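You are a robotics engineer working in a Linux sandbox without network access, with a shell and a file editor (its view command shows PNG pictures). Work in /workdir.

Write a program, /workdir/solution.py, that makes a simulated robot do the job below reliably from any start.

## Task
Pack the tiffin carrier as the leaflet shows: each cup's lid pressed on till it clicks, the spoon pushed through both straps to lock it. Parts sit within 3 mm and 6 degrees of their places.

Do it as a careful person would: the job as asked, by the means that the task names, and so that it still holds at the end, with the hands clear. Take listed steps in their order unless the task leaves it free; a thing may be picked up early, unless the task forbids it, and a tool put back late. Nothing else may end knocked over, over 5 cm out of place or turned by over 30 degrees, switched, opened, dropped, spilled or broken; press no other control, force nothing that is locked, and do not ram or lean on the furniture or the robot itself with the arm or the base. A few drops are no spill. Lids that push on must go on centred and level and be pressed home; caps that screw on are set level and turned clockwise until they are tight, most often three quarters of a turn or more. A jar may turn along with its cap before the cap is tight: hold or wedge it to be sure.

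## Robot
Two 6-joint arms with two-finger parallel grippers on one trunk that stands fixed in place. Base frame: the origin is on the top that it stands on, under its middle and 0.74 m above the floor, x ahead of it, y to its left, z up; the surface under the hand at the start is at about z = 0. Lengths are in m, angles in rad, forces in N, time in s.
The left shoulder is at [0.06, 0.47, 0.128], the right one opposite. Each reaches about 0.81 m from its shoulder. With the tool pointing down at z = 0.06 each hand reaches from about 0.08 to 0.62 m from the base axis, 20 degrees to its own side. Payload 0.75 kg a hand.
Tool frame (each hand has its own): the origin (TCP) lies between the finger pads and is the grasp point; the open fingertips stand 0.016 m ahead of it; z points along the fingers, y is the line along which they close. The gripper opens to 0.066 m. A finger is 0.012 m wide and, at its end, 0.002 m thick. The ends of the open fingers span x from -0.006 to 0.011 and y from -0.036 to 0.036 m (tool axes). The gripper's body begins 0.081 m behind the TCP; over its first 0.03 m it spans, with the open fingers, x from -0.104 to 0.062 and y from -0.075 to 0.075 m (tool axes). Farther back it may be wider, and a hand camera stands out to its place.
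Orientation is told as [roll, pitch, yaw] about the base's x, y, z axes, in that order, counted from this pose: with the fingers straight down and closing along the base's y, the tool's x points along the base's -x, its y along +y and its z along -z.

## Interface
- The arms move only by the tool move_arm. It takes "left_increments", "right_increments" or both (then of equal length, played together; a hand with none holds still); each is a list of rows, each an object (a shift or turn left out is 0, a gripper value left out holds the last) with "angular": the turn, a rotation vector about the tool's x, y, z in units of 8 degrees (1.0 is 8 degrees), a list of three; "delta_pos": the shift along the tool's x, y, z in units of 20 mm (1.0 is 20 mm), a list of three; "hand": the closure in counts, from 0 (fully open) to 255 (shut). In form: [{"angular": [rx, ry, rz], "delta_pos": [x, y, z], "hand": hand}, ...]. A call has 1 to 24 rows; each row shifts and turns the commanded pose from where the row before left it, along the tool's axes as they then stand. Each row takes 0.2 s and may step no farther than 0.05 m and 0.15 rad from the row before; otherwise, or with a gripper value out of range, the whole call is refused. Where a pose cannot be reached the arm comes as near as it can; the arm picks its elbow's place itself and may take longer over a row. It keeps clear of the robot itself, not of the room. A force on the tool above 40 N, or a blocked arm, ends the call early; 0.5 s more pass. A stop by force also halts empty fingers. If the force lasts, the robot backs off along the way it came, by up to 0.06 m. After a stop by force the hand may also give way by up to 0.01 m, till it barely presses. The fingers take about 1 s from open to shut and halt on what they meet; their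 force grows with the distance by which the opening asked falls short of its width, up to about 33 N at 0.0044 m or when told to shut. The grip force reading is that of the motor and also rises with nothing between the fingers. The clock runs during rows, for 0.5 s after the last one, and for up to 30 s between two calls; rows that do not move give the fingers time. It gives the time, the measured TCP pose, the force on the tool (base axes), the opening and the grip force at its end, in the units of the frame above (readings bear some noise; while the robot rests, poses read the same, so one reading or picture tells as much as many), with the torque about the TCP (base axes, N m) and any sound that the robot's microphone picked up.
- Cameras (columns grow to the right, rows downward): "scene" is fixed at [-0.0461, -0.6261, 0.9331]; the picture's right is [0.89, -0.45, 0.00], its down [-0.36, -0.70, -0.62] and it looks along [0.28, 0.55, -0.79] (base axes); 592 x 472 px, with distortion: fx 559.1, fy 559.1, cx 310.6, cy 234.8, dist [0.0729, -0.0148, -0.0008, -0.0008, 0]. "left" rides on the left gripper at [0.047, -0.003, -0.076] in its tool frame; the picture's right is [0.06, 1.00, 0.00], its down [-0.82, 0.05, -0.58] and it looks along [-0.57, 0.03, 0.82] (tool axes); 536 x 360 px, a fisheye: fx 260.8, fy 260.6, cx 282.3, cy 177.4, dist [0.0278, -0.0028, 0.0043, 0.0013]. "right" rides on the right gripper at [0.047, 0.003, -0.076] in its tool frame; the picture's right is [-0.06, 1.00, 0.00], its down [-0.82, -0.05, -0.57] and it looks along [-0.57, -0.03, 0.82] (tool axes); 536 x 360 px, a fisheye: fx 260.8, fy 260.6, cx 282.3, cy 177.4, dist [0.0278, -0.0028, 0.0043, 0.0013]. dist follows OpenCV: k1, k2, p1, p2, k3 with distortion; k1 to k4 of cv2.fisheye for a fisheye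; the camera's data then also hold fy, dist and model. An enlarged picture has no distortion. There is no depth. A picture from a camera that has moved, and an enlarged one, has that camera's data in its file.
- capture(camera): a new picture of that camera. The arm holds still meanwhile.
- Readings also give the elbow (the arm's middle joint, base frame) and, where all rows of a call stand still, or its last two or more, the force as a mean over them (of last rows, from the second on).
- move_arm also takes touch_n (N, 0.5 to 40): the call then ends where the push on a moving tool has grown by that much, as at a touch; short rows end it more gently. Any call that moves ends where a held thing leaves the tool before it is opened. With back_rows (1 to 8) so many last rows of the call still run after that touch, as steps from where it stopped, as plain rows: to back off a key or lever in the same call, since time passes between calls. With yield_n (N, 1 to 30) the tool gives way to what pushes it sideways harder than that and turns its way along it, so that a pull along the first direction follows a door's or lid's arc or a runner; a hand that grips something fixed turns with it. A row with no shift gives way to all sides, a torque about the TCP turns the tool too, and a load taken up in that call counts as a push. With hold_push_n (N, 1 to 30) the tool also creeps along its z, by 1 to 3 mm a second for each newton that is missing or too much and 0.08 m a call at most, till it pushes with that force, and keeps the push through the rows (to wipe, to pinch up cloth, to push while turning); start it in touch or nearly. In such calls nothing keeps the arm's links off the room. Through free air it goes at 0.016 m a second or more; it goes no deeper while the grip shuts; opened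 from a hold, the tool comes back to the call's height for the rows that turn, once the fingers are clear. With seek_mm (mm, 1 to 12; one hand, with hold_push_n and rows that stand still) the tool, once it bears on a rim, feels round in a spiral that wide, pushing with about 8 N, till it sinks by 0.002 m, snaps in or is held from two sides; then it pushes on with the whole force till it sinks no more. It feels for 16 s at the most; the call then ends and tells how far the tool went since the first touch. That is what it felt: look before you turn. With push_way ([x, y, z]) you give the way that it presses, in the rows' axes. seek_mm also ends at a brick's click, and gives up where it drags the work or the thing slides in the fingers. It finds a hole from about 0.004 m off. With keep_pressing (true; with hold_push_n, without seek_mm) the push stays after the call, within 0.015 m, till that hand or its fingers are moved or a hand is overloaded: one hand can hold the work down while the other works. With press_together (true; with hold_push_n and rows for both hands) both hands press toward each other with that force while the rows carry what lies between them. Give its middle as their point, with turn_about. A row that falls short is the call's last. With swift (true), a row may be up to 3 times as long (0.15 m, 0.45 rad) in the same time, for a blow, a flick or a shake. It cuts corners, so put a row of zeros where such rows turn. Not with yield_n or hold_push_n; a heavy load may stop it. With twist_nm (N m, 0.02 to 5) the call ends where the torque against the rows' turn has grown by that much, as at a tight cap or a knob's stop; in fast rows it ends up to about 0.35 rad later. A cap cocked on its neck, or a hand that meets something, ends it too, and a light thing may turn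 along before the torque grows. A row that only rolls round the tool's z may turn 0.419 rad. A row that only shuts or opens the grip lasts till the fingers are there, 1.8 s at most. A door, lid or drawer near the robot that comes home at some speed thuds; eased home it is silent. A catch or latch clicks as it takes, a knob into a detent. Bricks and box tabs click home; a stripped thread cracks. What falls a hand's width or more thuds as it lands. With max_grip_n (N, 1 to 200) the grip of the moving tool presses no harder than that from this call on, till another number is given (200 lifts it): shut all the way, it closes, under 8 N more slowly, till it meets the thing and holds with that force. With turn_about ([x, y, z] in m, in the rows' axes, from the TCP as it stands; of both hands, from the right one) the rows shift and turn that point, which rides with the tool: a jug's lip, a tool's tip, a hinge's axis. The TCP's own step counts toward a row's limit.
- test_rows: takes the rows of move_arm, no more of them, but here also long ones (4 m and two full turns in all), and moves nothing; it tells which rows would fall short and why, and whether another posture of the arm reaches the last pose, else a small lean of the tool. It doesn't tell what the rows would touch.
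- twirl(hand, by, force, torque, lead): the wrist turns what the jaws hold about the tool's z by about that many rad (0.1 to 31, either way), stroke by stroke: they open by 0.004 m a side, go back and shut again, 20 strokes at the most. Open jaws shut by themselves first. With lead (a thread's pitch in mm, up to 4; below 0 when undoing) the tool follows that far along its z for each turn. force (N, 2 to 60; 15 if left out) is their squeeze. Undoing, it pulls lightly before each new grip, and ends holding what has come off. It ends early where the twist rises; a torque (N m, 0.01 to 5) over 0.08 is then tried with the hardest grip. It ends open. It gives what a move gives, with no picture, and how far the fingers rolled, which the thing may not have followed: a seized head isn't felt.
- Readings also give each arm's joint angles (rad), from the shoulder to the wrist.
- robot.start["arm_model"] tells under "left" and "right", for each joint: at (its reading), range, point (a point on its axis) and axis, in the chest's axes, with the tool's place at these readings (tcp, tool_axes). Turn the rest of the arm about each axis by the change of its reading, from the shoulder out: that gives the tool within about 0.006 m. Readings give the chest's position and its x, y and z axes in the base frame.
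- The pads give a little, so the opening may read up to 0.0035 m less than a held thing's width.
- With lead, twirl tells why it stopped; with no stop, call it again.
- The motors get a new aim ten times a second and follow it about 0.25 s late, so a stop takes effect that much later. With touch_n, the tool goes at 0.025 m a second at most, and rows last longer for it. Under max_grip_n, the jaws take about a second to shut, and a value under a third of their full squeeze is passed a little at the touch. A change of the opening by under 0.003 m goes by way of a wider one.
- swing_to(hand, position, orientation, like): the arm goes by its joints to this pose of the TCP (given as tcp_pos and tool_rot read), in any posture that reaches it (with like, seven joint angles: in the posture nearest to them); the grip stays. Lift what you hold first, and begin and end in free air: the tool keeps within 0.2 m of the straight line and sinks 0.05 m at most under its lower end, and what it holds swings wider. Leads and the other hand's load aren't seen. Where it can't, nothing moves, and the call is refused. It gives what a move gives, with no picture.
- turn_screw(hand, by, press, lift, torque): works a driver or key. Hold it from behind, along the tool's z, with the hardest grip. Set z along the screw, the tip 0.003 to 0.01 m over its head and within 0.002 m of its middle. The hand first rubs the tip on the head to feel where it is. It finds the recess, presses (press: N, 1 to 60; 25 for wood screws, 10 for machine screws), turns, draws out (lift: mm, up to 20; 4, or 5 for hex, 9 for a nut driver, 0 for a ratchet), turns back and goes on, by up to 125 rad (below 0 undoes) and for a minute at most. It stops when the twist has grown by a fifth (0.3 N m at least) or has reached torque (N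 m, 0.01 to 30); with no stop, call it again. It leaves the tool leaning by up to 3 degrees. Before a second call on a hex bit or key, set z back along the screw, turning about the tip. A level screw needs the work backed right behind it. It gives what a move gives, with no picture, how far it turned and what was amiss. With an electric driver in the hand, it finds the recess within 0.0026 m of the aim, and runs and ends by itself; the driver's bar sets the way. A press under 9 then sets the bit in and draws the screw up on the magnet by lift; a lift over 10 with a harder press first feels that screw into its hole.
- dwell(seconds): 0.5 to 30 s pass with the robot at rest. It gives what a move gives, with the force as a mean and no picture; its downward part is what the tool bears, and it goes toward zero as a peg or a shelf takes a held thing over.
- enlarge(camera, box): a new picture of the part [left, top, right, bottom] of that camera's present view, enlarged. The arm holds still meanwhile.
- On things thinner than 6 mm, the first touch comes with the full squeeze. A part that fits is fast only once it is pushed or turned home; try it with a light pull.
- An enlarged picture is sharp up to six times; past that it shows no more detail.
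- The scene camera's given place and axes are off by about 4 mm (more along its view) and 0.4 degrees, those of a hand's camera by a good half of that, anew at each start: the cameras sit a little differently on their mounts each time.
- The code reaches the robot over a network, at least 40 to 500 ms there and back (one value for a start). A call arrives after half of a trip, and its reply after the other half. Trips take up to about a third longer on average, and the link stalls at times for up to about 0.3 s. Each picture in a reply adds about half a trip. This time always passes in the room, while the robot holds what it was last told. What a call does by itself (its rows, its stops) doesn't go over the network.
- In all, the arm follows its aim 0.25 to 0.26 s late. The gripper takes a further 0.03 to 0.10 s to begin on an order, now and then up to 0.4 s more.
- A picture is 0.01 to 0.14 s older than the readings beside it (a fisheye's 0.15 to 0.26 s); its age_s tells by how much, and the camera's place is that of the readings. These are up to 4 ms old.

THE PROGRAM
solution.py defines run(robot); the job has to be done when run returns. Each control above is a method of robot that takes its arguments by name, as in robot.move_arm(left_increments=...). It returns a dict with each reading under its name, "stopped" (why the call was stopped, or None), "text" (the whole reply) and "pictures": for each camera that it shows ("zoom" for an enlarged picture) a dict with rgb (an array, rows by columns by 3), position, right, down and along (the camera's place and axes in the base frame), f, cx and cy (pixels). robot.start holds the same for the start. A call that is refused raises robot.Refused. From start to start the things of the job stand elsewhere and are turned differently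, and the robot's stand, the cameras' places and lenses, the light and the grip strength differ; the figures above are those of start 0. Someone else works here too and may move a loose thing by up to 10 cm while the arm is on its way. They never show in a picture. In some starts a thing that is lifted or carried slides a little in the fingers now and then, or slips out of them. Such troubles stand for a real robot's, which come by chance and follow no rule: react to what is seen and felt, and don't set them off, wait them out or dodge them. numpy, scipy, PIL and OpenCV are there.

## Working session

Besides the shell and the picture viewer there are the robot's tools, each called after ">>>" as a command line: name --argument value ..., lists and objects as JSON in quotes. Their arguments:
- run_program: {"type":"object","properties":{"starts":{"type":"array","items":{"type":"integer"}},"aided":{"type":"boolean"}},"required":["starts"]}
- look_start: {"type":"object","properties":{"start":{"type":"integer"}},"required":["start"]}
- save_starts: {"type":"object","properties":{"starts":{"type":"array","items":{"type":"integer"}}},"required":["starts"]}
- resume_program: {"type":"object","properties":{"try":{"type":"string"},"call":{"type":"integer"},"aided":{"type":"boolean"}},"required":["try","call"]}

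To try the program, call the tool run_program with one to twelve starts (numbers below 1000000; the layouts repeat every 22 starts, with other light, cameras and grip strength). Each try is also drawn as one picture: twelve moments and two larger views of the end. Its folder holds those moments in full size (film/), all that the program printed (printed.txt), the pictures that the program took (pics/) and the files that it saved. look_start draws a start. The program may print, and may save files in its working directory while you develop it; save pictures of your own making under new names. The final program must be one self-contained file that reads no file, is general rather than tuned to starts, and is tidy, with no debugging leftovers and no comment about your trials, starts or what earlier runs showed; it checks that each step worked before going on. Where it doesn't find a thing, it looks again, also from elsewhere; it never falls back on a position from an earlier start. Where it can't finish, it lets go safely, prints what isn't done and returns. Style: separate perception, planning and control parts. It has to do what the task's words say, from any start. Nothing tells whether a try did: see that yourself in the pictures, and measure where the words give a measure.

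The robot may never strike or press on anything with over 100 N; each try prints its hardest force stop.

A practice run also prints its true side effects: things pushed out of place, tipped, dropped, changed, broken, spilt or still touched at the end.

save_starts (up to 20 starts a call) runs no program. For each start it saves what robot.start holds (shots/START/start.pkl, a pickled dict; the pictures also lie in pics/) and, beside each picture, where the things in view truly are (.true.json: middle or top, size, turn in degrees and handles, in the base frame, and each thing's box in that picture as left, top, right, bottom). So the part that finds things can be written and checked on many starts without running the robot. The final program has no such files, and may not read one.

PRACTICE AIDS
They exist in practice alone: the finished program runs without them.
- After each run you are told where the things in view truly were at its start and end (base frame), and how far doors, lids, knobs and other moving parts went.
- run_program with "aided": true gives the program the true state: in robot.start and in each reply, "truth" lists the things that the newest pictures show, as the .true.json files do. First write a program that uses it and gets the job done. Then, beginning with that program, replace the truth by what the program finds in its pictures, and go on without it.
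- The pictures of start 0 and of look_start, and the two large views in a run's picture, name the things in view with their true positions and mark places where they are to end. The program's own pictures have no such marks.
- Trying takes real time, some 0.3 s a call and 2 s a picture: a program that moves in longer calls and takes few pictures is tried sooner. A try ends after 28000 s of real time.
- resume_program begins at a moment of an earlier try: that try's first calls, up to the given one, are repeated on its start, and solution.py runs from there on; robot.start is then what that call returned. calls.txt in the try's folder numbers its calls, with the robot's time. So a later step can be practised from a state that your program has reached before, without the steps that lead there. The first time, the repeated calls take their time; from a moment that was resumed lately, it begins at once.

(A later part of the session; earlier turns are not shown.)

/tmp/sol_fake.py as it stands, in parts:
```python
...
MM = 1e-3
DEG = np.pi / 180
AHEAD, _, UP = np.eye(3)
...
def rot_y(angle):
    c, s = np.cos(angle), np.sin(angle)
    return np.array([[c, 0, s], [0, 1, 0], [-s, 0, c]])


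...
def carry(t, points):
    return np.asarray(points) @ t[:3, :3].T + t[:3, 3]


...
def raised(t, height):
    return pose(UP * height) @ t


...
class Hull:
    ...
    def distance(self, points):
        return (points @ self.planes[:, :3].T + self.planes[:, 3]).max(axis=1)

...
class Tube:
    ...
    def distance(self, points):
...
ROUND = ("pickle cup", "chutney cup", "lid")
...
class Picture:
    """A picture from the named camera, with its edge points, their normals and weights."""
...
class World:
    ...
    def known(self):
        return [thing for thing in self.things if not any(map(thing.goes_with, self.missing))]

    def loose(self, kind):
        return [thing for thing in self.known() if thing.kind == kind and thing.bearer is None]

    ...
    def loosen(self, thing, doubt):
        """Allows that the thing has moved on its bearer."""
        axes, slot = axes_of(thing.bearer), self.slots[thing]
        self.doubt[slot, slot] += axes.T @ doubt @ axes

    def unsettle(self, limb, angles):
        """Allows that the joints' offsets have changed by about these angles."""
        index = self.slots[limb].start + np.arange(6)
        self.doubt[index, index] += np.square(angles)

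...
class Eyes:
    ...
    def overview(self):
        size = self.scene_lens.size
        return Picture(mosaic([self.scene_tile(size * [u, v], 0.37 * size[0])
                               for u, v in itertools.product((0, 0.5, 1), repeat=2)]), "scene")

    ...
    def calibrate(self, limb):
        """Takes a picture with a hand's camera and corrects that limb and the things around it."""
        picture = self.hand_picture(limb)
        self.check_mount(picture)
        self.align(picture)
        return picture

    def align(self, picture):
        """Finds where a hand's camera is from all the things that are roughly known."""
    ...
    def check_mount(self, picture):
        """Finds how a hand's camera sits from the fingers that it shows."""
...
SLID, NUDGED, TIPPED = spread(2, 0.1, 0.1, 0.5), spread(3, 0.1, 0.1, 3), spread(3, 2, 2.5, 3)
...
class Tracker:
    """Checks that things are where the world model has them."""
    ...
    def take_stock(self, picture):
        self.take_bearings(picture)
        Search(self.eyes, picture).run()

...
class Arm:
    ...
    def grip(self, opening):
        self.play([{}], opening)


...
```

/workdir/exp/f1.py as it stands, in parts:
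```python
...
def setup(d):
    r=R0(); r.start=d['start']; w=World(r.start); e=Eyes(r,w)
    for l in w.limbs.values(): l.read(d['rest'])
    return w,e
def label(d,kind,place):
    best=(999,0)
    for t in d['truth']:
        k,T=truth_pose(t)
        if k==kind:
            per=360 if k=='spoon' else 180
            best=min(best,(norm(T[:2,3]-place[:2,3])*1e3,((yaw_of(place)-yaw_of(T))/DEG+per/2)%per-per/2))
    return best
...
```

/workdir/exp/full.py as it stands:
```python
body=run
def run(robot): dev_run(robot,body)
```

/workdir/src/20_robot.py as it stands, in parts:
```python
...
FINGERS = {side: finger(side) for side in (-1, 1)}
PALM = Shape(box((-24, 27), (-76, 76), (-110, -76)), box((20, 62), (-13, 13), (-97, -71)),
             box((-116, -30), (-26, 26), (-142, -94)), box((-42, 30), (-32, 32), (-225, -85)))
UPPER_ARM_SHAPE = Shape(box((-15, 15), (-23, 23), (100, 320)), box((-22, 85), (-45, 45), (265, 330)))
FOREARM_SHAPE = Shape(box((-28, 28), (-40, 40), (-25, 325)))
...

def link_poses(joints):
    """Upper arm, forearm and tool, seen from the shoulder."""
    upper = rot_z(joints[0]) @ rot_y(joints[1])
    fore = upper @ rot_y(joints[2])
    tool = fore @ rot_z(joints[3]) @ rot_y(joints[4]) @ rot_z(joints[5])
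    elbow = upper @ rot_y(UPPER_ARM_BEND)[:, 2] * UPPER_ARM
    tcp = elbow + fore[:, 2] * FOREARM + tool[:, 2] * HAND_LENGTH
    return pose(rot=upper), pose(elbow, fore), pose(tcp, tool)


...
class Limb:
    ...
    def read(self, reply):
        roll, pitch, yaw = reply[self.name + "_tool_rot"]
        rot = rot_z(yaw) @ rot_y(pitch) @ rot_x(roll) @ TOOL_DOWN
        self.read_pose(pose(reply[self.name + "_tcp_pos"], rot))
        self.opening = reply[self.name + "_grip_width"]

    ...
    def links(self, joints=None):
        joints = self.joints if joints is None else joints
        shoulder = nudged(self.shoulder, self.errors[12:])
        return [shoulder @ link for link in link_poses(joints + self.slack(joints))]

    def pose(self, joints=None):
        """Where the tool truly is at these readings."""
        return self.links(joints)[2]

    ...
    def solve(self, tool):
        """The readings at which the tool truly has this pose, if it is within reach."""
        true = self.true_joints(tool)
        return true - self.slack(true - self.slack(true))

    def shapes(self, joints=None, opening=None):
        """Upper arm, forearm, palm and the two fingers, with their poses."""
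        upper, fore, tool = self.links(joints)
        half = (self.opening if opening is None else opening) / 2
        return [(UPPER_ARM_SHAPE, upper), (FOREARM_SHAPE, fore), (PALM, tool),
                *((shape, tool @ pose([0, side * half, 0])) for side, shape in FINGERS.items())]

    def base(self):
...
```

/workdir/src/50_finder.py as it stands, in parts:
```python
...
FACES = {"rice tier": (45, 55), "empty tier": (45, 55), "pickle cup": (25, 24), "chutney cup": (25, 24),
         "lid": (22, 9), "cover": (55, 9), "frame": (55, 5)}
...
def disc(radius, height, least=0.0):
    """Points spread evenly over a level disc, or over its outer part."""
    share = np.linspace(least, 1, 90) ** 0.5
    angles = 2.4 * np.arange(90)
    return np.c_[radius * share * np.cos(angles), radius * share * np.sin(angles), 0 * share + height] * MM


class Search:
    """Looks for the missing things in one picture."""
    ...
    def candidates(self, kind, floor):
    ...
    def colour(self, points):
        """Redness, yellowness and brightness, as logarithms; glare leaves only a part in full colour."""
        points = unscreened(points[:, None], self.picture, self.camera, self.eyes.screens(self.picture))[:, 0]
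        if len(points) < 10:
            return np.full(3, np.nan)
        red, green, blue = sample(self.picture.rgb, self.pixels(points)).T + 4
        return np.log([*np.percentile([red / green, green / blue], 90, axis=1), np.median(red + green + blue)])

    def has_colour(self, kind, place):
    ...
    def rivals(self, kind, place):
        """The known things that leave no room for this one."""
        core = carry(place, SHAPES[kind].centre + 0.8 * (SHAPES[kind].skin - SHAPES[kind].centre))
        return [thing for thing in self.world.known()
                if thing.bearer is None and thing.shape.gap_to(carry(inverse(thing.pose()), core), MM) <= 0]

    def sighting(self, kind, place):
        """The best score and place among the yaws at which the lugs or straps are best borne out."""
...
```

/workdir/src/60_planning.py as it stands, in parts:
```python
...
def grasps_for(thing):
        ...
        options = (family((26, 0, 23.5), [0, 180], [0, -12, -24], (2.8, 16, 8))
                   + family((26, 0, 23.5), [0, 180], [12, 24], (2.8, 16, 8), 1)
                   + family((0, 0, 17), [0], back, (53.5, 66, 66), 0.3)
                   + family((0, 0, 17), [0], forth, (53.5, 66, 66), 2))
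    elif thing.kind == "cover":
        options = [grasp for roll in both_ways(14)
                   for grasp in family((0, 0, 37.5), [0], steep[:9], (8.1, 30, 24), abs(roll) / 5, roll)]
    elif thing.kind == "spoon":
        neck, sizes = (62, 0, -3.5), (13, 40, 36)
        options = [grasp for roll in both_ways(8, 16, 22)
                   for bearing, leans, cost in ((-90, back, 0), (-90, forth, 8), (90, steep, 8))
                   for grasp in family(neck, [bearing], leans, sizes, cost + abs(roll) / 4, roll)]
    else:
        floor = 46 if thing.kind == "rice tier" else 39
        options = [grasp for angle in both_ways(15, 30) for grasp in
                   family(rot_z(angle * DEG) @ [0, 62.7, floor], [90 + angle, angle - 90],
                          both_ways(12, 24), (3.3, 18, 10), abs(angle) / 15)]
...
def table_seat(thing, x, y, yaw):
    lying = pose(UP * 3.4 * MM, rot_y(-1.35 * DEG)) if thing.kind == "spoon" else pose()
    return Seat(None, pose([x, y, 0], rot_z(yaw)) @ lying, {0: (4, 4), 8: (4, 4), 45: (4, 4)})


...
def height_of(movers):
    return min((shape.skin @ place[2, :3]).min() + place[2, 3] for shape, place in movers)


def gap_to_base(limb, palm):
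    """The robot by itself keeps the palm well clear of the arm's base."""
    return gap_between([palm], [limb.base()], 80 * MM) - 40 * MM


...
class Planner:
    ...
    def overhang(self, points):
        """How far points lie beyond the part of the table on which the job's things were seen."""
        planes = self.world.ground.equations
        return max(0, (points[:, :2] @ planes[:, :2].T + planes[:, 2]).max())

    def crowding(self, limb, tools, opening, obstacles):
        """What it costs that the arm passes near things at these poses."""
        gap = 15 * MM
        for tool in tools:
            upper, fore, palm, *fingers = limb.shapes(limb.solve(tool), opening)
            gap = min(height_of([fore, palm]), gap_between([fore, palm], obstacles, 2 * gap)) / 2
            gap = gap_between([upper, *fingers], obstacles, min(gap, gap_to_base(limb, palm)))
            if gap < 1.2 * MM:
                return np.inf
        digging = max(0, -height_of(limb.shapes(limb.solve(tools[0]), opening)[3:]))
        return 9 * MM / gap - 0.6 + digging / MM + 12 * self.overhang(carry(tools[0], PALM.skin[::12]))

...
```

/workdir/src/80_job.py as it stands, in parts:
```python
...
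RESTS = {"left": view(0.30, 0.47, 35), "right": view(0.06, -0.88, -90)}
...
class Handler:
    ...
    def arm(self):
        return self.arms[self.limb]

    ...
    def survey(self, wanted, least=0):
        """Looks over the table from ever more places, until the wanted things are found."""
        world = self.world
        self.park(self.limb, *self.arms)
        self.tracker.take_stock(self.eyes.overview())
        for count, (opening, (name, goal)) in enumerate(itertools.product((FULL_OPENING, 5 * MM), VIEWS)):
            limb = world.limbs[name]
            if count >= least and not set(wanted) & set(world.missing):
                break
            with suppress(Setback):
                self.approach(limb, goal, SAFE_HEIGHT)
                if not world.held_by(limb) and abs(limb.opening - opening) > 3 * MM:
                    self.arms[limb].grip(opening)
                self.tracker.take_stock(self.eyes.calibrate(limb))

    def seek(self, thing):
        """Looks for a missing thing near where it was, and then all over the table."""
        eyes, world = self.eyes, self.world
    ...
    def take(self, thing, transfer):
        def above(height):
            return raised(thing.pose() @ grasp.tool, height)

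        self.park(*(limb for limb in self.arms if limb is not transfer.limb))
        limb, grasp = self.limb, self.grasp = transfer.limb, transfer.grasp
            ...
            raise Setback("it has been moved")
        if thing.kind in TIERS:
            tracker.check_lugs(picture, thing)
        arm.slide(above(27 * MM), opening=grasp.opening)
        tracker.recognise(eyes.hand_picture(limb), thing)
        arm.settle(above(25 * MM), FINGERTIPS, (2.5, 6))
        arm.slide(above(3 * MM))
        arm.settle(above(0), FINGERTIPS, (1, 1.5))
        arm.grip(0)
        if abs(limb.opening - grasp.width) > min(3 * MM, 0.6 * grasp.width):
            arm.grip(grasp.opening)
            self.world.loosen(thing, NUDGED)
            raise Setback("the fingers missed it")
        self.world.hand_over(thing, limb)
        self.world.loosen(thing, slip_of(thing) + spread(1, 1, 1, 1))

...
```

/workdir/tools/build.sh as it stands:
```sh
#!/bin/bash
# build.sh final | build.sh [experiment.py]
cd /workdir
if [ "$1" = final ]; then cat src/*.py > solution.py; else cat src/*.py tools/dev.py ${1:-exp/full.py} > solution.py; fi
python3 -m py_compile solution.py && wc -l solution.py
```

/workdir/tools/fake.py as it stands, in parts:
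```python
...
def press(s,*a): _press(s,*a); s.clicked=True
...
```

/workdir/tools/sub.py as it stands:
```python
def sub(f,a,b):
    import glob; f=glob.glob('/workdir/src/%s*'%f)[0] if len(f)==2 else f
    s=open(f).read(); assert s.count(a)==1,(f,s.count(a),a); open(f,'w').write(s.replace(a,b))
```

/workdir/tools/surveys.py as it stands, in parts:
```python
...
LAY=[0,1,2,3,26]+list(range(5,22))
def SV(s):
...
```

```bash
cd /workdir && sed -n 1,60p exp/f1.py && cat tools/dev.py && cat tools/surveys.py | head -50
```

```text
exec(open('/workdir/tools/surveys.py').read())
from multiprocessing import Pool
cv2.setNumThreads(1)
class R0: pass
def setup(d):
    r=R0(); r.start=d['start']; w=World(r.start); e=Eyes(r,w)
    for l in w.limbs.values(): l.read(d['rest'])
    return w,e
def label(d,kind,place):
    best=(999,0)
    for t in d['truth']:
        k,T=truth_pose(t)
        if k==kind:
            per=360 if k=='spoon' else 180
            best=min(best,(norm(T[:2,3]-place[:2,3])*1e3,((yaw_of(place)-yaw_of(T))/DEG+per/2)%per-per/2))
    return best
def one(s):
    d=SV(s); w,e=setup(d); pic=Picture(d['mosaic'],'scene'); S=Search(e,pic); out=[]; tt=[0,0,0]
    for kind in KIT:
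        t0=time.time(); c=S.candidates(kind,0); tt[0]+=time.time()-t0
        for i,p in enumerate(c[:30 if kind in ROUND else 8]):
            t0=time.time(); p=S.turned(kind,p); t1=time.time(); sc,_,p=S.verify(kind,p); tt[1]+=t1-t0; tt[2]+=time.time()-t1
            if sc==-1: continue
            col=sur=np.zeros(3)
            if kind in FACES:
                col=S.colour(carry(p,disc(*FACES[kind]))); sur=S.colour(carry(p,disc(FACES[kind][0]+40,0,0.6)))
            out.append((s,kind,i,S.last[0].quality,S.last[1],*label(d,kind,p),col,sur,p))
    print(s,np.round(tt,1),end='; ',flush=True)
    return out
if __name__=='__main__':
    res=sum(Pool(2).map(one,LAY),[]); pickle.dump(res,open('/tmp/f1.pkl','wb'))
# ---------------- development wrapper (never part of the final file) ----------------
import pickle, time, traceback
np.set_printoptions(precision=1, suppress=True, linewidth=200)
KIND={'tiffin frame':'frame','tiffin cover':'cover','locking spoon':'spoon','cup lid':'lid'}
class DEV: log=[]; lines=[]; truth=[]; t=0; npic=0; hook=None; fit=None; qs=[]; marks=[]
def say(*a):
    DEV.lines.append('%3d %5.0f '%(len(DEV.log),DEV.t)+' '.join(str(x) for x in a))
class Rec:
    def __init__(s,r):
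        s.r=r; s.start=r.start; s.Refused=r.Refused; DEV.truth=r.start.get('truth',[])
    def __getattr__(s,name):
        def f(**kw):
            r=getattr(s.r,name)(**kw)
            d={k:v for k,v in r.items() if k!='pictures'}
            d['pictures']={c:{k:v for k,v in p.items() if k!='rgb'} for c,p in r.get('pictures',{}).items()}
            DEV.log.append((name,kw,d)); DEV.t=r.get('time',DEV.t); DEV.truth=r.get('truth') or DEV.truth
            extra=[l for l in r['text'].split('\n') if not l.startswith(('time','left_','right_','chest','left joints','right joints','taken'))]
            if (extra and name!='enlarge') or r['stopped']: say('  !!',name,r['stopped'],extra)
            return r
        return f
MID={'frame':101.7,'rice tier':31,'empty tier':31,'pickle cup':16,'chutney cup':16,'lid':10,'cover':25,'spoon':-2.6}
def terr(thing):
    if thing.kind not in MID or not DEV.truth: return ''
    T=thing.pose(); c=carry(T,UP*MID[thing.kind]*MM)
    ts=[t for t in DEV.truth if KIND.get(t['name'],t['name'])==thing.kind]
    if not ts: return ''
    t=min(ts,key=lambda t:norm(t['centre']-c))
    e=(c-t['centre'])*1e3
    if norm(e)>60: return 'err far'
    y='' if thing.kind in ROUND else ' yaw %.1f'%((yaw_of(T)/DEG-t['yaw']+90)%180-90)
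    return 'err %s%s tilt %.1f/%s'%(e,y,tilt_of(T)/DEG,t['tilt'])
def wrap(cls,name,after=None,before=None):
    f=getattr(cls,name)
    def g(s,*a,**k):
        b=before(s,*a,**k) if before else None
        r=f(s,*a,**k)
        if after: after(s,r,b,*a,**k)
        return r
    setattr(cls,name,g)
def _match(s,r,b,picture,anchor,samples,*a):
    DEV.qs.append(picture.camera[0]+str(round(r.quality*100)))
    if not isinstance(anchor,Thing):
        say('   fit',picture.camera,'mount' if anchor else 'align','n',len(samples),'q %.2f'%r.quality,'sur %.0f'%s.world.surprise(*s.reading(r,anchor)),r.delta*1e3)
        if DEV.hook: DEV.hook(picture,anchor,r)
wrap(Eyes,'match',_match)
def _bf(s,r,b,picture,thing,slacks):
    if r:
        DEV.fits.append((r.fit,s.world.surprise(*s.reading(r.fit,thing)) if slacks else 0))
        if DEV.hook: DEV.hook(picture,thing,r.fit)
wrap(Eyes,'best_fit',_bf)
def _m0(s,pictures,thing,*a): DEV.fits=[]; DEV.qs=[]; return thing.pose()
def _m1(s,r,b,pictures,thing,*slacks):
    d=difference(thing.pose(),b)
    if DEV.fits and slacks: say('   see',thing.kind,r,'n',*[len(f.samples) for f,_ in DEV.fits],'q','/'.join(DEV.qs),'sur',*[round(x) for _,x in DEV.fits],d[:3]*1e3,d[3:]/DEG,terr(thing))
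wrap(Eyes,'measure',_m1,_m0)
wrap(Arm,'follow',lambda s,r,b,legs,*a,**k: say('  mv',s.limb.name[0],(s.limb.pose()[:3,3]*1e3).round().astype(int),'miss',difference(s.limb.pose(),s.limb.pose(legs[-1][-1]))[:3]*1e3,'dq',(s.limb.joints-legs[-1][-1])*1e3,'F',s.reply[s.limb.name+'_force']))
wrap(Arm,'press',lambda s,r,b,goal,push,*a,**k: say('  press',push,'off',difference(s.limb.pose(),goal)*1e3,'F',s.reply[s.limb.name+'_force']))
wrap(Arm,'grip',lambda s,r,b,o,*a,**k: say('  grip %.1f -> %.1f'%(o*1e3,s.limb.opening*1e3),s.reply[s.limb.name+'_grasp_force']))
def desc(thing,tr):
    T=thing.pose()@tr.turn@tr.grasp.tool
    return '%s at %s by %s cost %.1f/%.1f w %.0f lean %.0f%s'%(thing.kind,(thing.pose()[:2,3]*1e3).round(),tr.limb.name,tr.cost,tr.grasp.cost,tr.grasp.width*1e3,np.arcsin(T[2,0])/DEG,'' if tr.seat.base else ' RELAY %s'%(tr.seat.pose()[:2,3]*1e3).round())
wrap(Planner,'transfer',lambda s,r,b,thing,seat: say('== plan',desc(thing,r),'cpu %.0f'%(time.process_time()-b)),lambda *a: time.process_time())
def _w(s,r,b,limb,thing,seat):
    d=difference(inverse(seat.pose())@thing.pose()@seat.nearest_turn(thing),pose())
    tip=' tip %s'%(carry(inverse(s.frame.pose())@thing.pose(),[-.119,0,0])*1e3) if thing.kind=='spoon' else ''
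    say('  AT',thing.kind,r,d[:3]*1e3,d[3:]/DEG,tip)
wrap(Tracker,'watch',_w)
_init=Setback.__init__
def _sb(s,*a): _init(s,*a); say('** SETBACK',*a)
Setback.__init__=_sb
def truth_things(w):
    for t in DEV.truth:
        k=KIND.get(t['name'],t['name'])
        thing=next((m for m in w.missing if m.kind==k),None)
        if thing: w.find(thing,pose(t['centre'][:2]+[0.0162 if k=='spoon' else 0],rot_z(t['yaw']*DEG)),spread(1,0.1,0.05,1))
def dev_run(robot,body):
    t0=time.process_time(); R=Rec(robot)
    try: body(R)
    except Exception: say(traceback.format_exc()); print(traceback.format_exc()[-200:])
    say('cpu %.0f'%(time.process_time()-t0))
    if type(robot).__name__ not in ('Fake','Replay'):
        pickle.dump((robot.start,DEV.log),open('log.pkl','wb')); open('dev.txt','w').write('\n'.join(DEV.lines)+'\n')
# cache of the survey pictures: SV(s) -> dict(start, truth, mosaic, rest(reply), views=[(reply, name, picture)])
exec(open('/workdir/tools/lib.py').read())
exec(open('/workdir/tools/replay.py').read())
LAY=[0,1,2,3,26]+list(range(5,22))
def SV(s):
    f=f'/tmp/sv{s}.pkl'
    if os.path.exists(f): return pickle.load(open(f,'rb'))
    run=glob.glob(f'/workdir/runs/01[1267]_start{s}')[0].split('/')[-1]
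    start,log=loadlog(run); out=dict(start=start,views=[]); tiles=[]; last=start; truth=[]
    for name,kw,d in log[:{47:70,56:21,65:21,66:24}.get(s,999)]:
        if 'left_tcp_pos' in d: last={k:v for k,v in d.items() if k!='pictures'}
        if name=='enlarge' and len(tiles)<9: tiles.append(withrgb(d['pictures']['zoom'])); out['rest']=last
        if name=='capture' and kw['camera']!='scene': out['views'].append((last,kw['camera'],withrgb(d['pictures'][kw['camera']])))
        for t in d.get('truth') or []:
            if not any(t['name']==u['name'] and norm(np.subtract(t['centre'],u['centre']))<0.01 for u in truth): truth.append(t)
    out['mosaic']=mosaic(tiles); out['truth']=truth
    pickle.dump(out,open(f,'wb')); return out
```

```bash
cd /workdir && export OMP_NUM_THREADS=1 OPENBLAS_NUM_THREADS=1 && tools/build.sh && cat > tools/survey_check.py <<'EOF'
# offline survey on cached pictures: missing and wrong things after each picture
exec(open('/workdir/exp/f1.py').read().split("def one")[0])
def one(s):
    d=SV(s); w,e=setup(d); T=Tracker(e); out=[]
    def st():
        bad=[]
        for t in w.known():
            if t.kind in('rack','leaflet'): continue
            dist,yaw=label(d,t.kind,t.pose())
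            if dist>28 or (t.kind not in ROUND and abs(yaw)>8): bad.append('%s:%d/%d'%(t.kind,dist,yaw))
        out.append('m%d'%len(w.missing)+(str(bad) if bad else ''))
    T.take_stock(Picture(d['mosaic'],'scene')); st()
    n=len(d['views'])
    for k in ((0,4,5,3,2) if s<40 else range(min(n,6))):
        rep,name,data=d['views'][k]
        for l in w.limbs.values(): l.read(rep); w.unsettle(l,np.full(6,.002))
        pic=Picture(data,name); e.check_mount(pic); e.align(pic); T.take_stock(pic); st()
    if s<40: pickle.dump(dict(start=d['start'],things=[(t.kind,t.pose()) for t in w.things]),open(f'/tmp/world{s}.pkl','wb'))
    sp=w.loose('spoon')
    print(s,[t.kind for t in w.missing],'z %.1f'%(sp[0].pose()[2,3]*1e3) if sp else '',' '.join(out),flush=True)
if __name__=='__main__': Pool(2).map(one,[int(a) for a in sys.argv[1:]] or LAY+[44,45,51,57,61,62,63,64,47,56,65,66],1)
EOF
time timeout 570 python3 tools/survey_check.py
```

```text
2191 solution.py
1 ['rack'] z 13.4 m1['lid:93/88', 'lid:165/87', 'rice tier:11/-22'] m1['lid:92/88', 'lid:164/87', 'rice tier:9/-22'] m1['lid:92/88', 'lid:165/87', 'rice tier:9/-22'] m1['lid:92/88', 'lid:165/87', 'rice tier:10/-22'] m1['lid:92/88', 'lid:164/87', 'rice tier:8/-22'] m1['lid:92/88', 'lid:164/87', 'rice tier:8/-22']
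0 [] z 13.5 m0['lid:229/-69', 'lid:173/-69'] m0['lid:229/-69', 'lid:173/-69'] m0['lid:230/-69', 'lid:173/-69'] m0['lid:230/-69', 'lid:173/-69'] m0['lid:230/-69', 'lid:174/-69'] m0['lid:230/-69', 'lid:174/-69']
2 [] z 16.4 m1['lid:92/82', 'lid:84/-86', 'empty tier:3/-78'] m1['lid:92/82', 'lid:85/-86', 'empty tier:1/-78'] m0['lid:92/82', 'lid:85/-86', 'empty tier:2/-78'] m0['lid:92/82', 'lid:85/-86', 'empty tier:1/-78'] m0['lid:91/82', 'lid:85/-86', 'empty tier:1/-78'] m0['lid:91/82', 'lid:85/-86', 'empty tier:2/-78']
3 ['empty tier'] z 16.4 m4['lid:94/-80', 'lid:138/0'] m4['lid:95/-81', 'lid:138/0'] m2['lid:95/-80', 'lid:139/0'] m2['lid:94/-80', 'lid:138/0'] m1['lid:95/-80', 'lid:139/0'] m1['lid:95/-80', 'lid:139/0']
26 [] z 15.4 m0['lid:294/76', 'lid:121/76'] m0['lid:295/76', 'lid:122/76'] m0['lid:294/76', 'lid:121/76'] m0['lid:294/77', 'lid:121/76'] m0['lid:294/77', 'lid:121/76'] m0['lid:294/77', 'lid:121/76']
5 [] z 14.9 m1['lid:199/-78', 'lid:93/-86'] m1['lid:200/-78', 'lid:93/-87'] m0['lid:199/-79', 'lid:92/-87'] m0['lid:199/-79', 'lid:92/-87'] m0['lid:199/-79', 'lid:92/-87'] m0['lid:199/-79', 'lid:92/-87']
6 [] z 14.7 m1['lid:173/67', 'lid:245/-34'] m1['lid:173/67', 'lid:245/-34'] m0['lid:173/67', 'lid:245/-34'] m0['lid:173/67', 'lid:245/-34'] m0['lid:172/67', 'lid:245/-34'] m0['lid:172/67', 'lid:245/-34']
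7 [] z 13.5 m2['lid:107/2', 'lid:101/28'] m2['lid:108/2', 'lid:102/29'] m1['lid:107/2', 'lid:101/29'] m1['lid:107/2', 'lid:101/29'] m0['lid:108/2', 'lid:101/28'] m0['lid:108/2', 'lid:101/28']
8 [] z 13.9 m0['lid:128/-89', 'lid:179/68'] m0['lid:127/-89', 'lid:178/68'] m0['lid:128/-89', 'lid:178/68'] m0['lid:128/-89', 'lid:178/68'] m0['lid:128/-89', 'lid:178/68'] m0['lid:128/-89', 'lid:178/68']
10 [] z 13.4 m0['lid:111/-47', 'lid:175/-2'] m0['lid:112/-47', 'lid:174/-2'] m0['lid:111/-47', 'lid:175/-2'] m0['lid:111/-47', 'lid:175/-3'] m0['lid:111/-47', 'lid:176/-2'] m0['lid:111/-47', 'lid:176/-2']
9 ['cover'] z 12.4 m2['lid:136/85', 'lid:86/84'] m2['lid:135/84', 'lid:86/84'] m1['lid:135/85', 'lid:87/84'] m1['lid:135/85', 'lid:86/84'] m1['lid:135/85', 'lid:86/84'] m1['lid:135/85', 'lid:86/84']
12 [] z 12.7 m0['lid:220/-66', 'lid:148/-65'] m0['lid:221/-66', 'lid:148/-65'] m0['lid:220/-66', 'lid:149/-65'] m0['lid:220/-66', 'lid:148/-64'] m0['lid:220/-66', 'lid:148/-64'] m0['lid:220/-66', 'lid:148/-64']
11 ['empty tier'] z 11.8 m1['lid:147/9', 'lid:145/59'] m1['lid:148/9', 'lid:146/59'] m1['lid:149/9', 'lid:147/59'] m1['lid:149/9', 'lid:147/59'] m1['lid:149/9', 'lid:147/59'] m1['lid:149/9', 'lid:147/59']
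14 [] z 14.2 m0['lid:173/89', 'lid:95/89'] m0['lid:172/89', 'lid:95/89'] m0['lid:172/89', 'lid:95/89'] m0['lid:172/89', 'lid:94/89'] m0['lid:171/-89', 'lid:94/89'] m0['lid:171/-89', 'lid:94/89']
13 [] z 11.6 m1['lid:224/-76', 'lid:95/-37'] m1['lid:223/-76', 'lid:94/-37'] m0['lid:223/-76', 'lid:94/-37'] m0['lid:224/-76', 'lid:94/-37'] m0['lid:224/-76', 'lid:94/-37'] m0['lid:224/-76', 'lid:94/-37']
15 [] z 13.1 m1['lid:255/-83', 'lid:151/-83'] m1['lid:256/-83', 'lid:152/-83'] m0['lid:256/-84', 'lid:152/-83'] m0['lid:255/-84', 'lid:151/-83'] m0['lid:255/-84', 'lid:151/-83'] m0['lid:255/-84', 'lid:151/-83']
16 [] z 16.2 m0['lid:113/28', 'lid:278/4', 'empty tier:9/24'] m0['lid:112/28', 'lid:277/4', 'empty tier:9/24'] m0['lid:111/28', 'lid:278/4', 'empty tier:9/24'] m0['lid:111/28', 'lid:278/4', 'empty tier:10/24'] m0['lid:112/28', 'lid:278/4', 'empty tier:9/24'] m0['lid:112/28', 'lid:278/4', 'empty tier:9/23']
17 ['rack'] z 16.7 m1['lid:300/-29', 'lid:147/67'] m1['lid:300/-29', 'lid:147/67'] m1['lid:300/-29', 'lid:147/67'] m1['lid:301/-29', 'lid:147/67'] m1['lid:300/-29', 'lid:148/67'] m1['lid:300/-29', 'lid:147/67']
18 [] z 14.5 m1['lid:142/-81', 'empty tier:18/-33', 'lid:117/-81'] m1['lid:135/-81', 'empty tier:12/-33', 'lid:112/-81'] m0['lid:135/-81', 'empty tier:12/-33', 'lid:112/-81'] m0['lid:135/-81', 'empty tier:12/-33', 'lid:112/-81'] m0['lid:135/-81', 'empty tier:12/-33', 'lid:112/-81'] m0['lid:135/-81', 'empty tier:12/-33', 'lid:112/-81']
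19 [] z 13.5 m1['lid:155/37', 'lid:127/-86', 'empty tier:1/-22'] m1['lid:156/37', 'lid:129/-86', 'empty tier:1/-22'] m0['lid:156/37', 'lid:129/-86', 'empty tier:0/-22'] m0['lid:156/37', 'lid:128/-86', 'empty tier:0/-22'] m0['lid:155/37', 'lid:128/-86', 'empty tier:0/-22'] m0['lid:155/37', 'lid:128/-86', 'empty tier:0/-22']
20 [] z 16.5 m1['lid:170/-55', 'lid:151/-55'] m1['lid:171/-55', 'lid:152/-55'] m0['lid:171/-55', 'lid:152/-55'] m0['lid:171/-55', 'lid:152/-55'] m0['lid:170/-55', 'lid:152/-56'] m0['lid:170/-55', 'lid:152/-56']
21 [] z 12.9 m0['lid:191/-19', 'lid:129/-2'] m0['lid:192/-19', 'lid:130/-1'] m0['lid:192/-19', 'lid:130/-2'] m0['lid:192/-20', 'lid:131/-1'] m0['lid:192/-20', 'lid:131/-1'] m0['lid:192/-20', 'lid:131/-1']
44 [] z 15.2 m1['lid:233/-69', 'lid:178/-69'] m1['lid:234/-69', 'lid:179/-69'] m1['lid:234/-69', 'lid:179/-69'] m0['lid:234/-69', 'lid:179/-69']
45 [] z 15.9 m6['lid:154/88', 'empty tier:28/-16', 'empty tier:36/21', 'cover:28/-1'] m6['lid:152/88', 'empty tier:20/-27', 'empty tier:29/20'] m3['lid:153/88', 'empty tier:19/-27', 'empty tier:29/20', 'lid:85/88'] m0['lid:153/88', 'empty tier:19/-27', 'empty tier:28/20', 'lid:84/87']
51 [] z 14.3 m0['lid:107/2', 'lid:102/28'] m0['lid:106/2', 'lid:101/28'] m0['lid:106/2', 'lid:101/28'] m0['lid:106/2', 'lid:101/28']
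57 [] z 16.3 m1['lid:234/-76', 'lid:96/-72'] m1['lid:235/-76', 'lid:96/-72'] m1['lid:235/-76', 'lid:95/-72'] m0['lid:235/-77', 'lid:95/-73'] m0['lid:234/-77', 'lid:95/-72'] m0['lid:234/-77', 'lid:95/-73'] m0['lid:234/-77', 'lid:95/-73']
61 [] z 15.1 m1['lid:146/67', 'lid:301/-29'] m1['lid:146/67', 'lid:300/-29'] m1['lid:146/67', 'lid:300/-29'] m0['lid:146/67', 'lid:300/-29']
62 [] z 14.0 m1['lid:117/-80', 'lid:130/-80'] m0['lid:117/-80', 'lid:131/-80'] m0['lid:117/-80', 'lid:130/-80'] m0['lid:117/-80', 'lid:130/-80']
63 [] z 14.2 m1['lid:148/36', 'lid:118/-86'] m1['lid:150/36', 'lid:120/-86'] m1['lid:151/36', 'lid:121/-86'] m0['lid:151/37', 'lid:121/-86']
64 [] z 14.4 m0['lid:146/-55', 'lid:175/-56'] m0['lid:146/-55', 'lid:174/-56'] m0['lid:146/-55', 'lid:174/-55'] m0['lid:146/-55', 'lid:174/-55']
47 [] z 16.1 m1['lid:144/0', 'lid:105/-80'] m1['lid:144/0', 'lid:105/-80'] m1['lid:143/0', 'lid:105/-80'] m0['lid:143/0', 'lid:105/-80'] m0['lid:143/0', 'lid:105/-80'] m0['lid:143/0', 'lid:105/-80'] m0['lid:143/0', 'lid:105/-80']
56 [] z 16.6 m0['lid:218/-64', 'empty tier:8/-27', 'lid:144/-64'] m0['lid:218/-64', 'empty tier:8/-28', 'lid:144/-64'] m0['lid:218/-64', 'empty tier:7/-28', 'lid:144/-64']
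65 [] z 7.6 m0['lid:125/-1', 'lid:189/-19'] m0['lid:125/-1', 'lid:189/-19'] m0['lid:125/-1', 'lid:189/-19']
66 ['leaflet'] z 14.2 m6 m6 m2 m1
real	3m18.024s
user	6m22.620s
sys	0m1.770s
```

```bash
cd /workdir && export OMP_NUM_THREADS=1 OPENBLAS_NUM_THREADS=1 && cat > exp/q7.py <<'EOF'
exec(open('/workdir/exp/f1.py').read().split("def one")[0])
def one(a):
    s,kind=a
    d=SV(s); w,e=setup(d); T=Tracker(e); out=[]
    def probe(pic,k):
        S=Search(e,pic)
        if kind not in [t.kind for t in w.missing]: return
        for p in S.candidates(kind,0):
            if label(d,kind,p)[0]<30 and not any(t.kind==kind and distance(t,p)<.02 for t in w.known()):
                sg=S.sighting(kind,p)
                out.append('%d %s view %d at %s col %s has %s score %.2f rivals %s'%(s,kind,k,(p[:2,3]*1e3).round(),S.colour(carry(p,disc(*FACES[kind]))).round(2).tolist(),S.has_colour(kind,p),sg.score,[t.kind for t in S.rivals(kind,sg.place)]))
    pic=Picture(d['mosaic'],'scene'); T.take_stock(pic); probe(pic,-1)
    for k in (0,4,5,3,2):
        rep,name,data=d['views'][k]
        for l in w.limbs.values(): l.read(rep); w.unsettle(l,np.full(6,.002))
        pic=Picture(data,name); e.check_mount(pic); e.align(pic); T.take_stock(pic); probe(pic,k)
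    print('\n'.join(out))
Pool(2).map(one,[(3,'empty tier'),(9,'cover'),(11,'empty tier')],1)
EOF
python3 exp/q7.py; diff /tmp/src_015/50_finder.py src/50_finder.py
```

```text
3 empty tier view -1 at [555. 726.] col [nan, nan, nan] has False score -1.00 rivals []
3 empty tier view 0 at [450. 482.] col [0.06, 0.19, 5.53] has True score -0.27 rivals ['empty tier']
3 empty tier view 0 at [441. 469.] col [0.04, 0.2, 5.4] has True score -0.34 rivals ['empty tier']
11 empty tier view -1 at [509. 745.] col [nan, nan, nan] has False score 0.23 rivals []
11 empty tier view -1 at [415. 493.] col [0.05, 0.13, 5.38] has True score -0.32 rivals ['empty tier']
11 empty tier view 2 at [505. 745.] col [0.02, 0.07, 5.53] has True score -0.03 rivals []
9 cover view -1 at [ 77. 620.] col [nan, nan, nan] has False score -1.00 rivals []
9 cover view 2 at [ 83. 624.] col [-0.06, 0.1, 5.79] has True score -1.00 rivals []
11,12c11,14
<         "chutney cup": [32], "lid": [8.8], "cover": [9], "spoon": [0], "leaflet": [0, 260]}
< SWEPT_YAWS = {"spoon": np.arange(0, 360, 4) * DEG, "leaflet": np.arange(-40, 40, 1) * DEG}
---
>         "chutney cup": [32], "lid": [8.8], "cover": [9], "spoon": [0], "leaflet": [0, 260], "rack": [39, 190]}
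> SWEPT_YAWS = {"spoon": np.arange(0, 360, 4) * DEG, "leaflet": np.arange(-40, 40, 1) * DEG,
>               "rack": np.arange(-40, 40, 1.5) * DEG}
> IN_GLARE = {"rice tier": "empty tier", "pickle cup": "lid", "chutney cup": "lid"}
47c49,50
<             again = wanted and self.has_room(kind, place) and self.verify(kind, place)
---
>             rivals = self.rivals(kind, place)
>             again = wanted and all(t.kind == IN_GLARE.get(kind) for t in rivals) and self.verify(kind, place, rivals)
48a52
>                 world.missing += rivals
50c54,55
<                 world.find(thing, place, spread(200, 6 if kind == "spoon" else 0.1, 0.05, 1 if kind in ROUND else 30))
---
>                 height, tilt = (6, 2) if kind == "spoon" else (0.1, 0.05)
>                 world.find(thing, place, spread(200, height, tilt, 1 if kind in ROUND else 30))
55,63d59
<     def rods(self):
<         """The places of the upright blue rods that the picture shows."""
<         red, green, blue = np.moveaxis(cv2.GaussianBlur(self.picture.rgb, (0, 0), 1) + 4.0, 2, 0)
<         bluish = np.pad((blue > 1.12 * green) & (blue > 1.5 * red), 2).astype(np.float32)
<         grid = np.stack(np.meshgrid(*(np.arange(*span, 3 * MM) for span in TABLE.T), 0), axis=-1)[:, :, 0]
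<         share = np.mean([sample(bluish, self.pixels(grid.reshape(-1, 3) + UP * z) + 2)
<                          for z in np.linspace(55, 180, 9) * MM], axis=0).reshape(grid.shape[:2])
<         return [pose(grid[v, u]) for u, v in peaks(cv2.GaussianBlur(share, (0, 0), 1), 8, 8) if share[v, u] > 0.7]
< 
93c89
<         """Redness, yellowness and brightness, as logarithms, in the upper middle of their range."""
---
>         """Redness, yellowness and brightness, as logarithms; glare leaves only a part in full colour."""
98c94
<         return np.percentile(np.log([red / green, green / blue, red + green + blue]), 60, axis=1)
---
>         return np.log([*np.percentile([red / green, green / blue], 90, axis=1), np.median(red + green + blue)])
105c101
<             return red > 0.4
---
>             return red > 0.2
107c103
<             return red < 0 and yellow > 0.55
---
>             return red < 0 and yellow > 0.32
109,110c105,106
<             return -0.05 < red < 0.4 and yellow > 0.28
<         grey = abs(red) < 0.2 and yellow < 0.26
---
>             return 0 < red < 0.45 and yellow > 0.34
>         grey = abs(red) < 0.17 and yellow < 0.3
113c109,110
<     def has_room(self, kind, place):
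---
>     def rivals(self, kind, place):
>         """The known things that leave no room for this one."""
115,116c112,113
<         return all(t.shape.gap_to(carry(inverse(t.pose()), core), MM) > 0
<                    for t in self.world.known() if t.bearer is None)
---
>         return [thing for thing in self.world.known()
>                 if thing.bearer is None and thing.shape.gap_to(carry(inverse(thing.pose()), core), MM) <= 0]
145c142
<     def verify(self, kind, place):
---
>     def verify(self, kind, place, rivals=()):
147c144
<         screens = self.eyes.screens(self.picture, margin=2 * MM)
---
>         screens = self.eyes.screens(self.picture, rivals, 2 * MM)
152c149,151
<         score = fit.quality - 0.55 - 0.2 * (1 - share)
---
>         telling = fit.hits[carry(inverse(place), samples[:, 0])[:, 0] > (41 * MM if kind == "spoon" else -1)]
>         quality = min(fit.quality, 1.2 * telling.sum() / max(20, len(telling)))
>         score = quality - (0.43 if kind == "rack" else 0.55) - 0.2 * (1 - share)
```

```bash
cd /workdir && export OMP_NUM_THREADS=1 OPENBLAS_NUM_THREADS=1 && cp -r src /tmp/src_017b && cat > /tmp/e1.py <<'EOF'
exec(open('/workdir/tools/sub.py').read())
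sub('20','''        upper, fore, tool = self.links(joints)
        half = (self.opening if opening is None else opening) / 2
        return [(UPPER_ARM_SHAPE, upper), (FOREARM_SHAPE, fore), (PALM, tool),
                *((shape, tool @ pose([0, side * half, 0])) for side, shape in FINGERS.items())]
''','''        upper, fore, tool = self.links(joints)
        return [(UPPER_ARM_SHAPE, upper), (FOREARM_SHAPE, fore), (PALM, tool),
                *fingers_at(tool, self.opening if opening is None else opening)]
''')
sub('20','''def link_poses(joints):''','''def fingers_at(tool, opening):
    return [(shape, tool @ pose([0, side * opening / 2, 0])) for side, shape in FINGERS.items()]


def link_poses(joints):''')
sub('60','(62, 0, -3.5), (13, 40, 36)','(62, 0, -9), (13, 40, 36)')
sub('60','pose(UP * 3.4 * MM, rot_y(-1.35 * DEG))','pose(UP * 7.5 * MM, rot_y(-1.35 * DEG))')
sub('60','''        digging = max(0, -height_of(limb.shapes(limb.solve(tools[0]), opening)[3:]))
        return 9 * MM / gap - 0.6 + digging / MM + 12 * self.overhang(carry(tools[0], PALM.skin[::12]))''',
'''        return (9 * MM / gap - 0.6 + 0.5 * digging(tools[0], opening) / MM
                + 12 * self.overhang(carry(tools[0], PALM.skin[::12])))''')
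sub('60','''def gap_to_base(limb, palm):''','''def digging(tool, opening):
    """How far the fingers would reach into the table."""
    return max(0, -height_of(fingers_at(tool, opening)))


def gap_to_base(limb, palm):''')
sub('80','''        def above(height):
            return raised(thing.pose() @ grasp.tool, height)
''','''        def above(height):
            tool = thing.pose() @ grasp.tool
            return raised(tool, height + digging(tool, grasp.width))
''')
sub('80','''        arm.grip(0)
        if abs(limb.opening - grasp.width) > min(3 * MM, 0.6 * grasp.width):
            arm.grip(grasp.opening)
            self.world.loosen(thing, NUDGED)
''','''        if digging(above(-MM), grasp.width):
            arm.press(above(0), -2 * UP)
        arm.grip(0)
        if not max(0.45 * grasp.width, grasp.width - 5 * MM) < limb.opening < grasp.width + 3 * MM:
            arm.grip(grasp.opening)
            self.world.loosen(thing, TIPPED if thing.kind == "spoon" else NUDGED)
''')
sub('80','''                self.tracker.take_stock(self.eyes.calibrate(limb))
''','''                self.tracker.take_stock(self.eyes.calibrate(limb))
            if name == "left" and goal is not RESTS[name] and set(wanted) & set(world.missing):
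                self.tracker.take_stock(self.eyes.overview())
''')
EOF
python3 /tmp/e1.py && tools/build.sh && sed -i 's/for k in ((0,4,5,3,2) if s<40 else range(min(n,6))):/for k in ([0,4,5,3,2]+[k for k in range(n) if k not in (0,4,5,3,2)] if s<40 else range(min(n,6))):\n        if len(out)>3 and not [t for t in w.missing if t.kind!="rack"]: break/; s/if t.kind in(.rack.,.leaflet.): continue/if t.kind in("rack","leaflet","lid"): continue/' tools/survey_check.py && python3 tools/survey_check.py 3 9 11 && cat tools/fake.py tools/fsum.sh
```

```text
2204 solution.py
3 ['empty tier'] z 16.4 m4 m4 m2 m2 m1 m1 m1
9 ['cover'] z 12.4 m2 m2 m1 m1 m1 m1 m1
11 ['empty tier'] z 11.8 m1 m1 m1 m1 m1 m1 m1
# a kinematic stand-in for the robot: tests the planning and catches plain bugs before a real try
import sys,pickle,json,numpy as np
exec(compile(open(__import__('os').environ.get('SOL','/workdir/solution.py')).read(),'solution.py','exec'))
from scipy.spatial.transform import Rotation as Rot
from multiprocessing import Pool
class Fake:
    class Refused(Exception): pass
    def __init__(s,n):
        s.d=pickle.load(open(f'/tmp/world{n}.pkl','rb')); s.start=s.d['start']; s.start.pop('truth',0)
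        s.truth=pickle.load(open(f'/tmp/sv{n}.pkl','rb'))['truth']
        s.T={h:Limb(h,s.start).pose() for h in HANDS}; s.w={h:0.066 for h in HANDS}; s.t=0
    def rep(s):
        r=dict(s.start,pictures={},stopped=None,text='time',time=s.t)
        for h in HANDS:
            r[h+'_tcp_pos']=s.T[h][:3,3].tolist(); r[h+'_tool_rot']=Rot.from_matrix(s.T[h][:3,:3]@TOOL_DOWN).as_euler('xyz').tolist(); r[h+'_grip_width']=s.w[h]
        return r
    def swing_to(s,**k): return s.rep()
    def move_arm(s,**k):
        json.dumps(k); s.t+=1
        for h in HANDS:
            rows=k.get(h+'_increments',[]); assert len(rows)<=24
            for r in rows:
                d=np.array(r.get('delta_pos',[0,0,0]))*.02; a=np.array(r.get('angular',[0,0,0]))*8*DEG; assert norm(d)<=.05 and norm(a)<=.15
                s.T[h]=s.T[h]@pose(d,rot_of(a)); s.t+=.2
                if 'hand' in r: s.w[h]=.066*(1-r['hand']/255) or G['H'].grasp.width
        return s.rep()
G={}
Arm.command=lambda s,j,w,push=None: j
_press=Arm.press
def press(s,*a): _press(s,*a); s.clicked=True
Arm.press=press
Eyes.hand_picture=Eyes.scene_picture=Eyes.calibrate=Eyes.overview=lambda *a,**k: None
Eyes.measure=lambda *a,**k: True
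class Search:
    def __init__(s,*a): pass
    def __getattr__(s,n): return lambda *a: []
def stock(s,picture):
    w=s.world
    if w.things: return
    for k,T in G['R'].d['things']:
        if k=='spoon': T[2,3]=.0162
        w.find(next(m for m in w.missing if m.kind==k),T,spread(1,.1,.05,1))
    for m in list(w.missing):
        for t in G['R'].truth:
            T=pose(t['centre'][:2]+[0],rot_z(t['yaw']*DEG))
            if KIND.get(t['name'],t['name'])==m.kind and m in w.missing and all(distance(x,T)>.04 for x in w.things): w.find(m,T,spread(1,.1,.05,1)); say('added',m.kind,T[:2,3]*1e3)
    say('== frame',(s.frame.pose()[:2,3]*1e3).round(),round(yaw_of(s.frame.pose())/DEG))
Tracker.take_stock=stock; Tracker.check_lugs=Tracker.take_bearings=lambda *a: None
_hi=Handler.__init__
def hi(s,r): _hi(s,r); G['H']=s
Handler.__init__=hi
_route=Planner.route
def route(s,limb,goal,lowest):
    try: return _route(s,limb,goal,lowest)
    except Setback:
        w=s.world; k=sum('NOWAY' in l for l in DEV.lines); say('NOWAY',limb.name,limb.pose()[:3,3]*1e3,limb.joints.round(2).tolist(),goal[:3,3]*1e3,limb.solve(goal).round(2).tolist())
        if k in (0,3): pickle.dump(dict(start=G['R'].start,things=[(t.kind,t.pose(),t.goes_with(limb)) for t in w.things],joints={h:(l.joints,l.opening) for h,l in w.limbs.items()},limb=limb.name,goal=goal,lowest=lowest,ground=w.ground.points),open(f'/tmp/noway{G["n"]}_{k}.pkl','wb'))
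        raise
Planner.route=route
def one(n):
    G['n']=n
    DEV.lines=[]; DEV.log=[]; G['R']=Fake(n); run(G['R'])
    open(f'/tmp/fake{n}.txt','w').write('\n'.join(DEV.lines)+'\n')
    return n
if __name__=='__main__':
    Pool(2).map(one,[int(a) for a in sys.argv[1:]] or [0,1,2,3,26]+list(range(5,22)),1)
for n in ${@:-0 1 2 3 26 5 6 7 8 9 10 11 12 13 14 15 16 17 18 19 20 21}; do f=/tmp/fake$n.txt; echo "$n $(grep '== frame' $f | cut -c13-) relays $(grep -c RELAY $f) t $(tail -1 $f | cut -c4-) $(grep 'SETBACK\|Error' $f | cut -c22-50 | sort | uniq -c | tr -s ' \n' ' ')"; done
```

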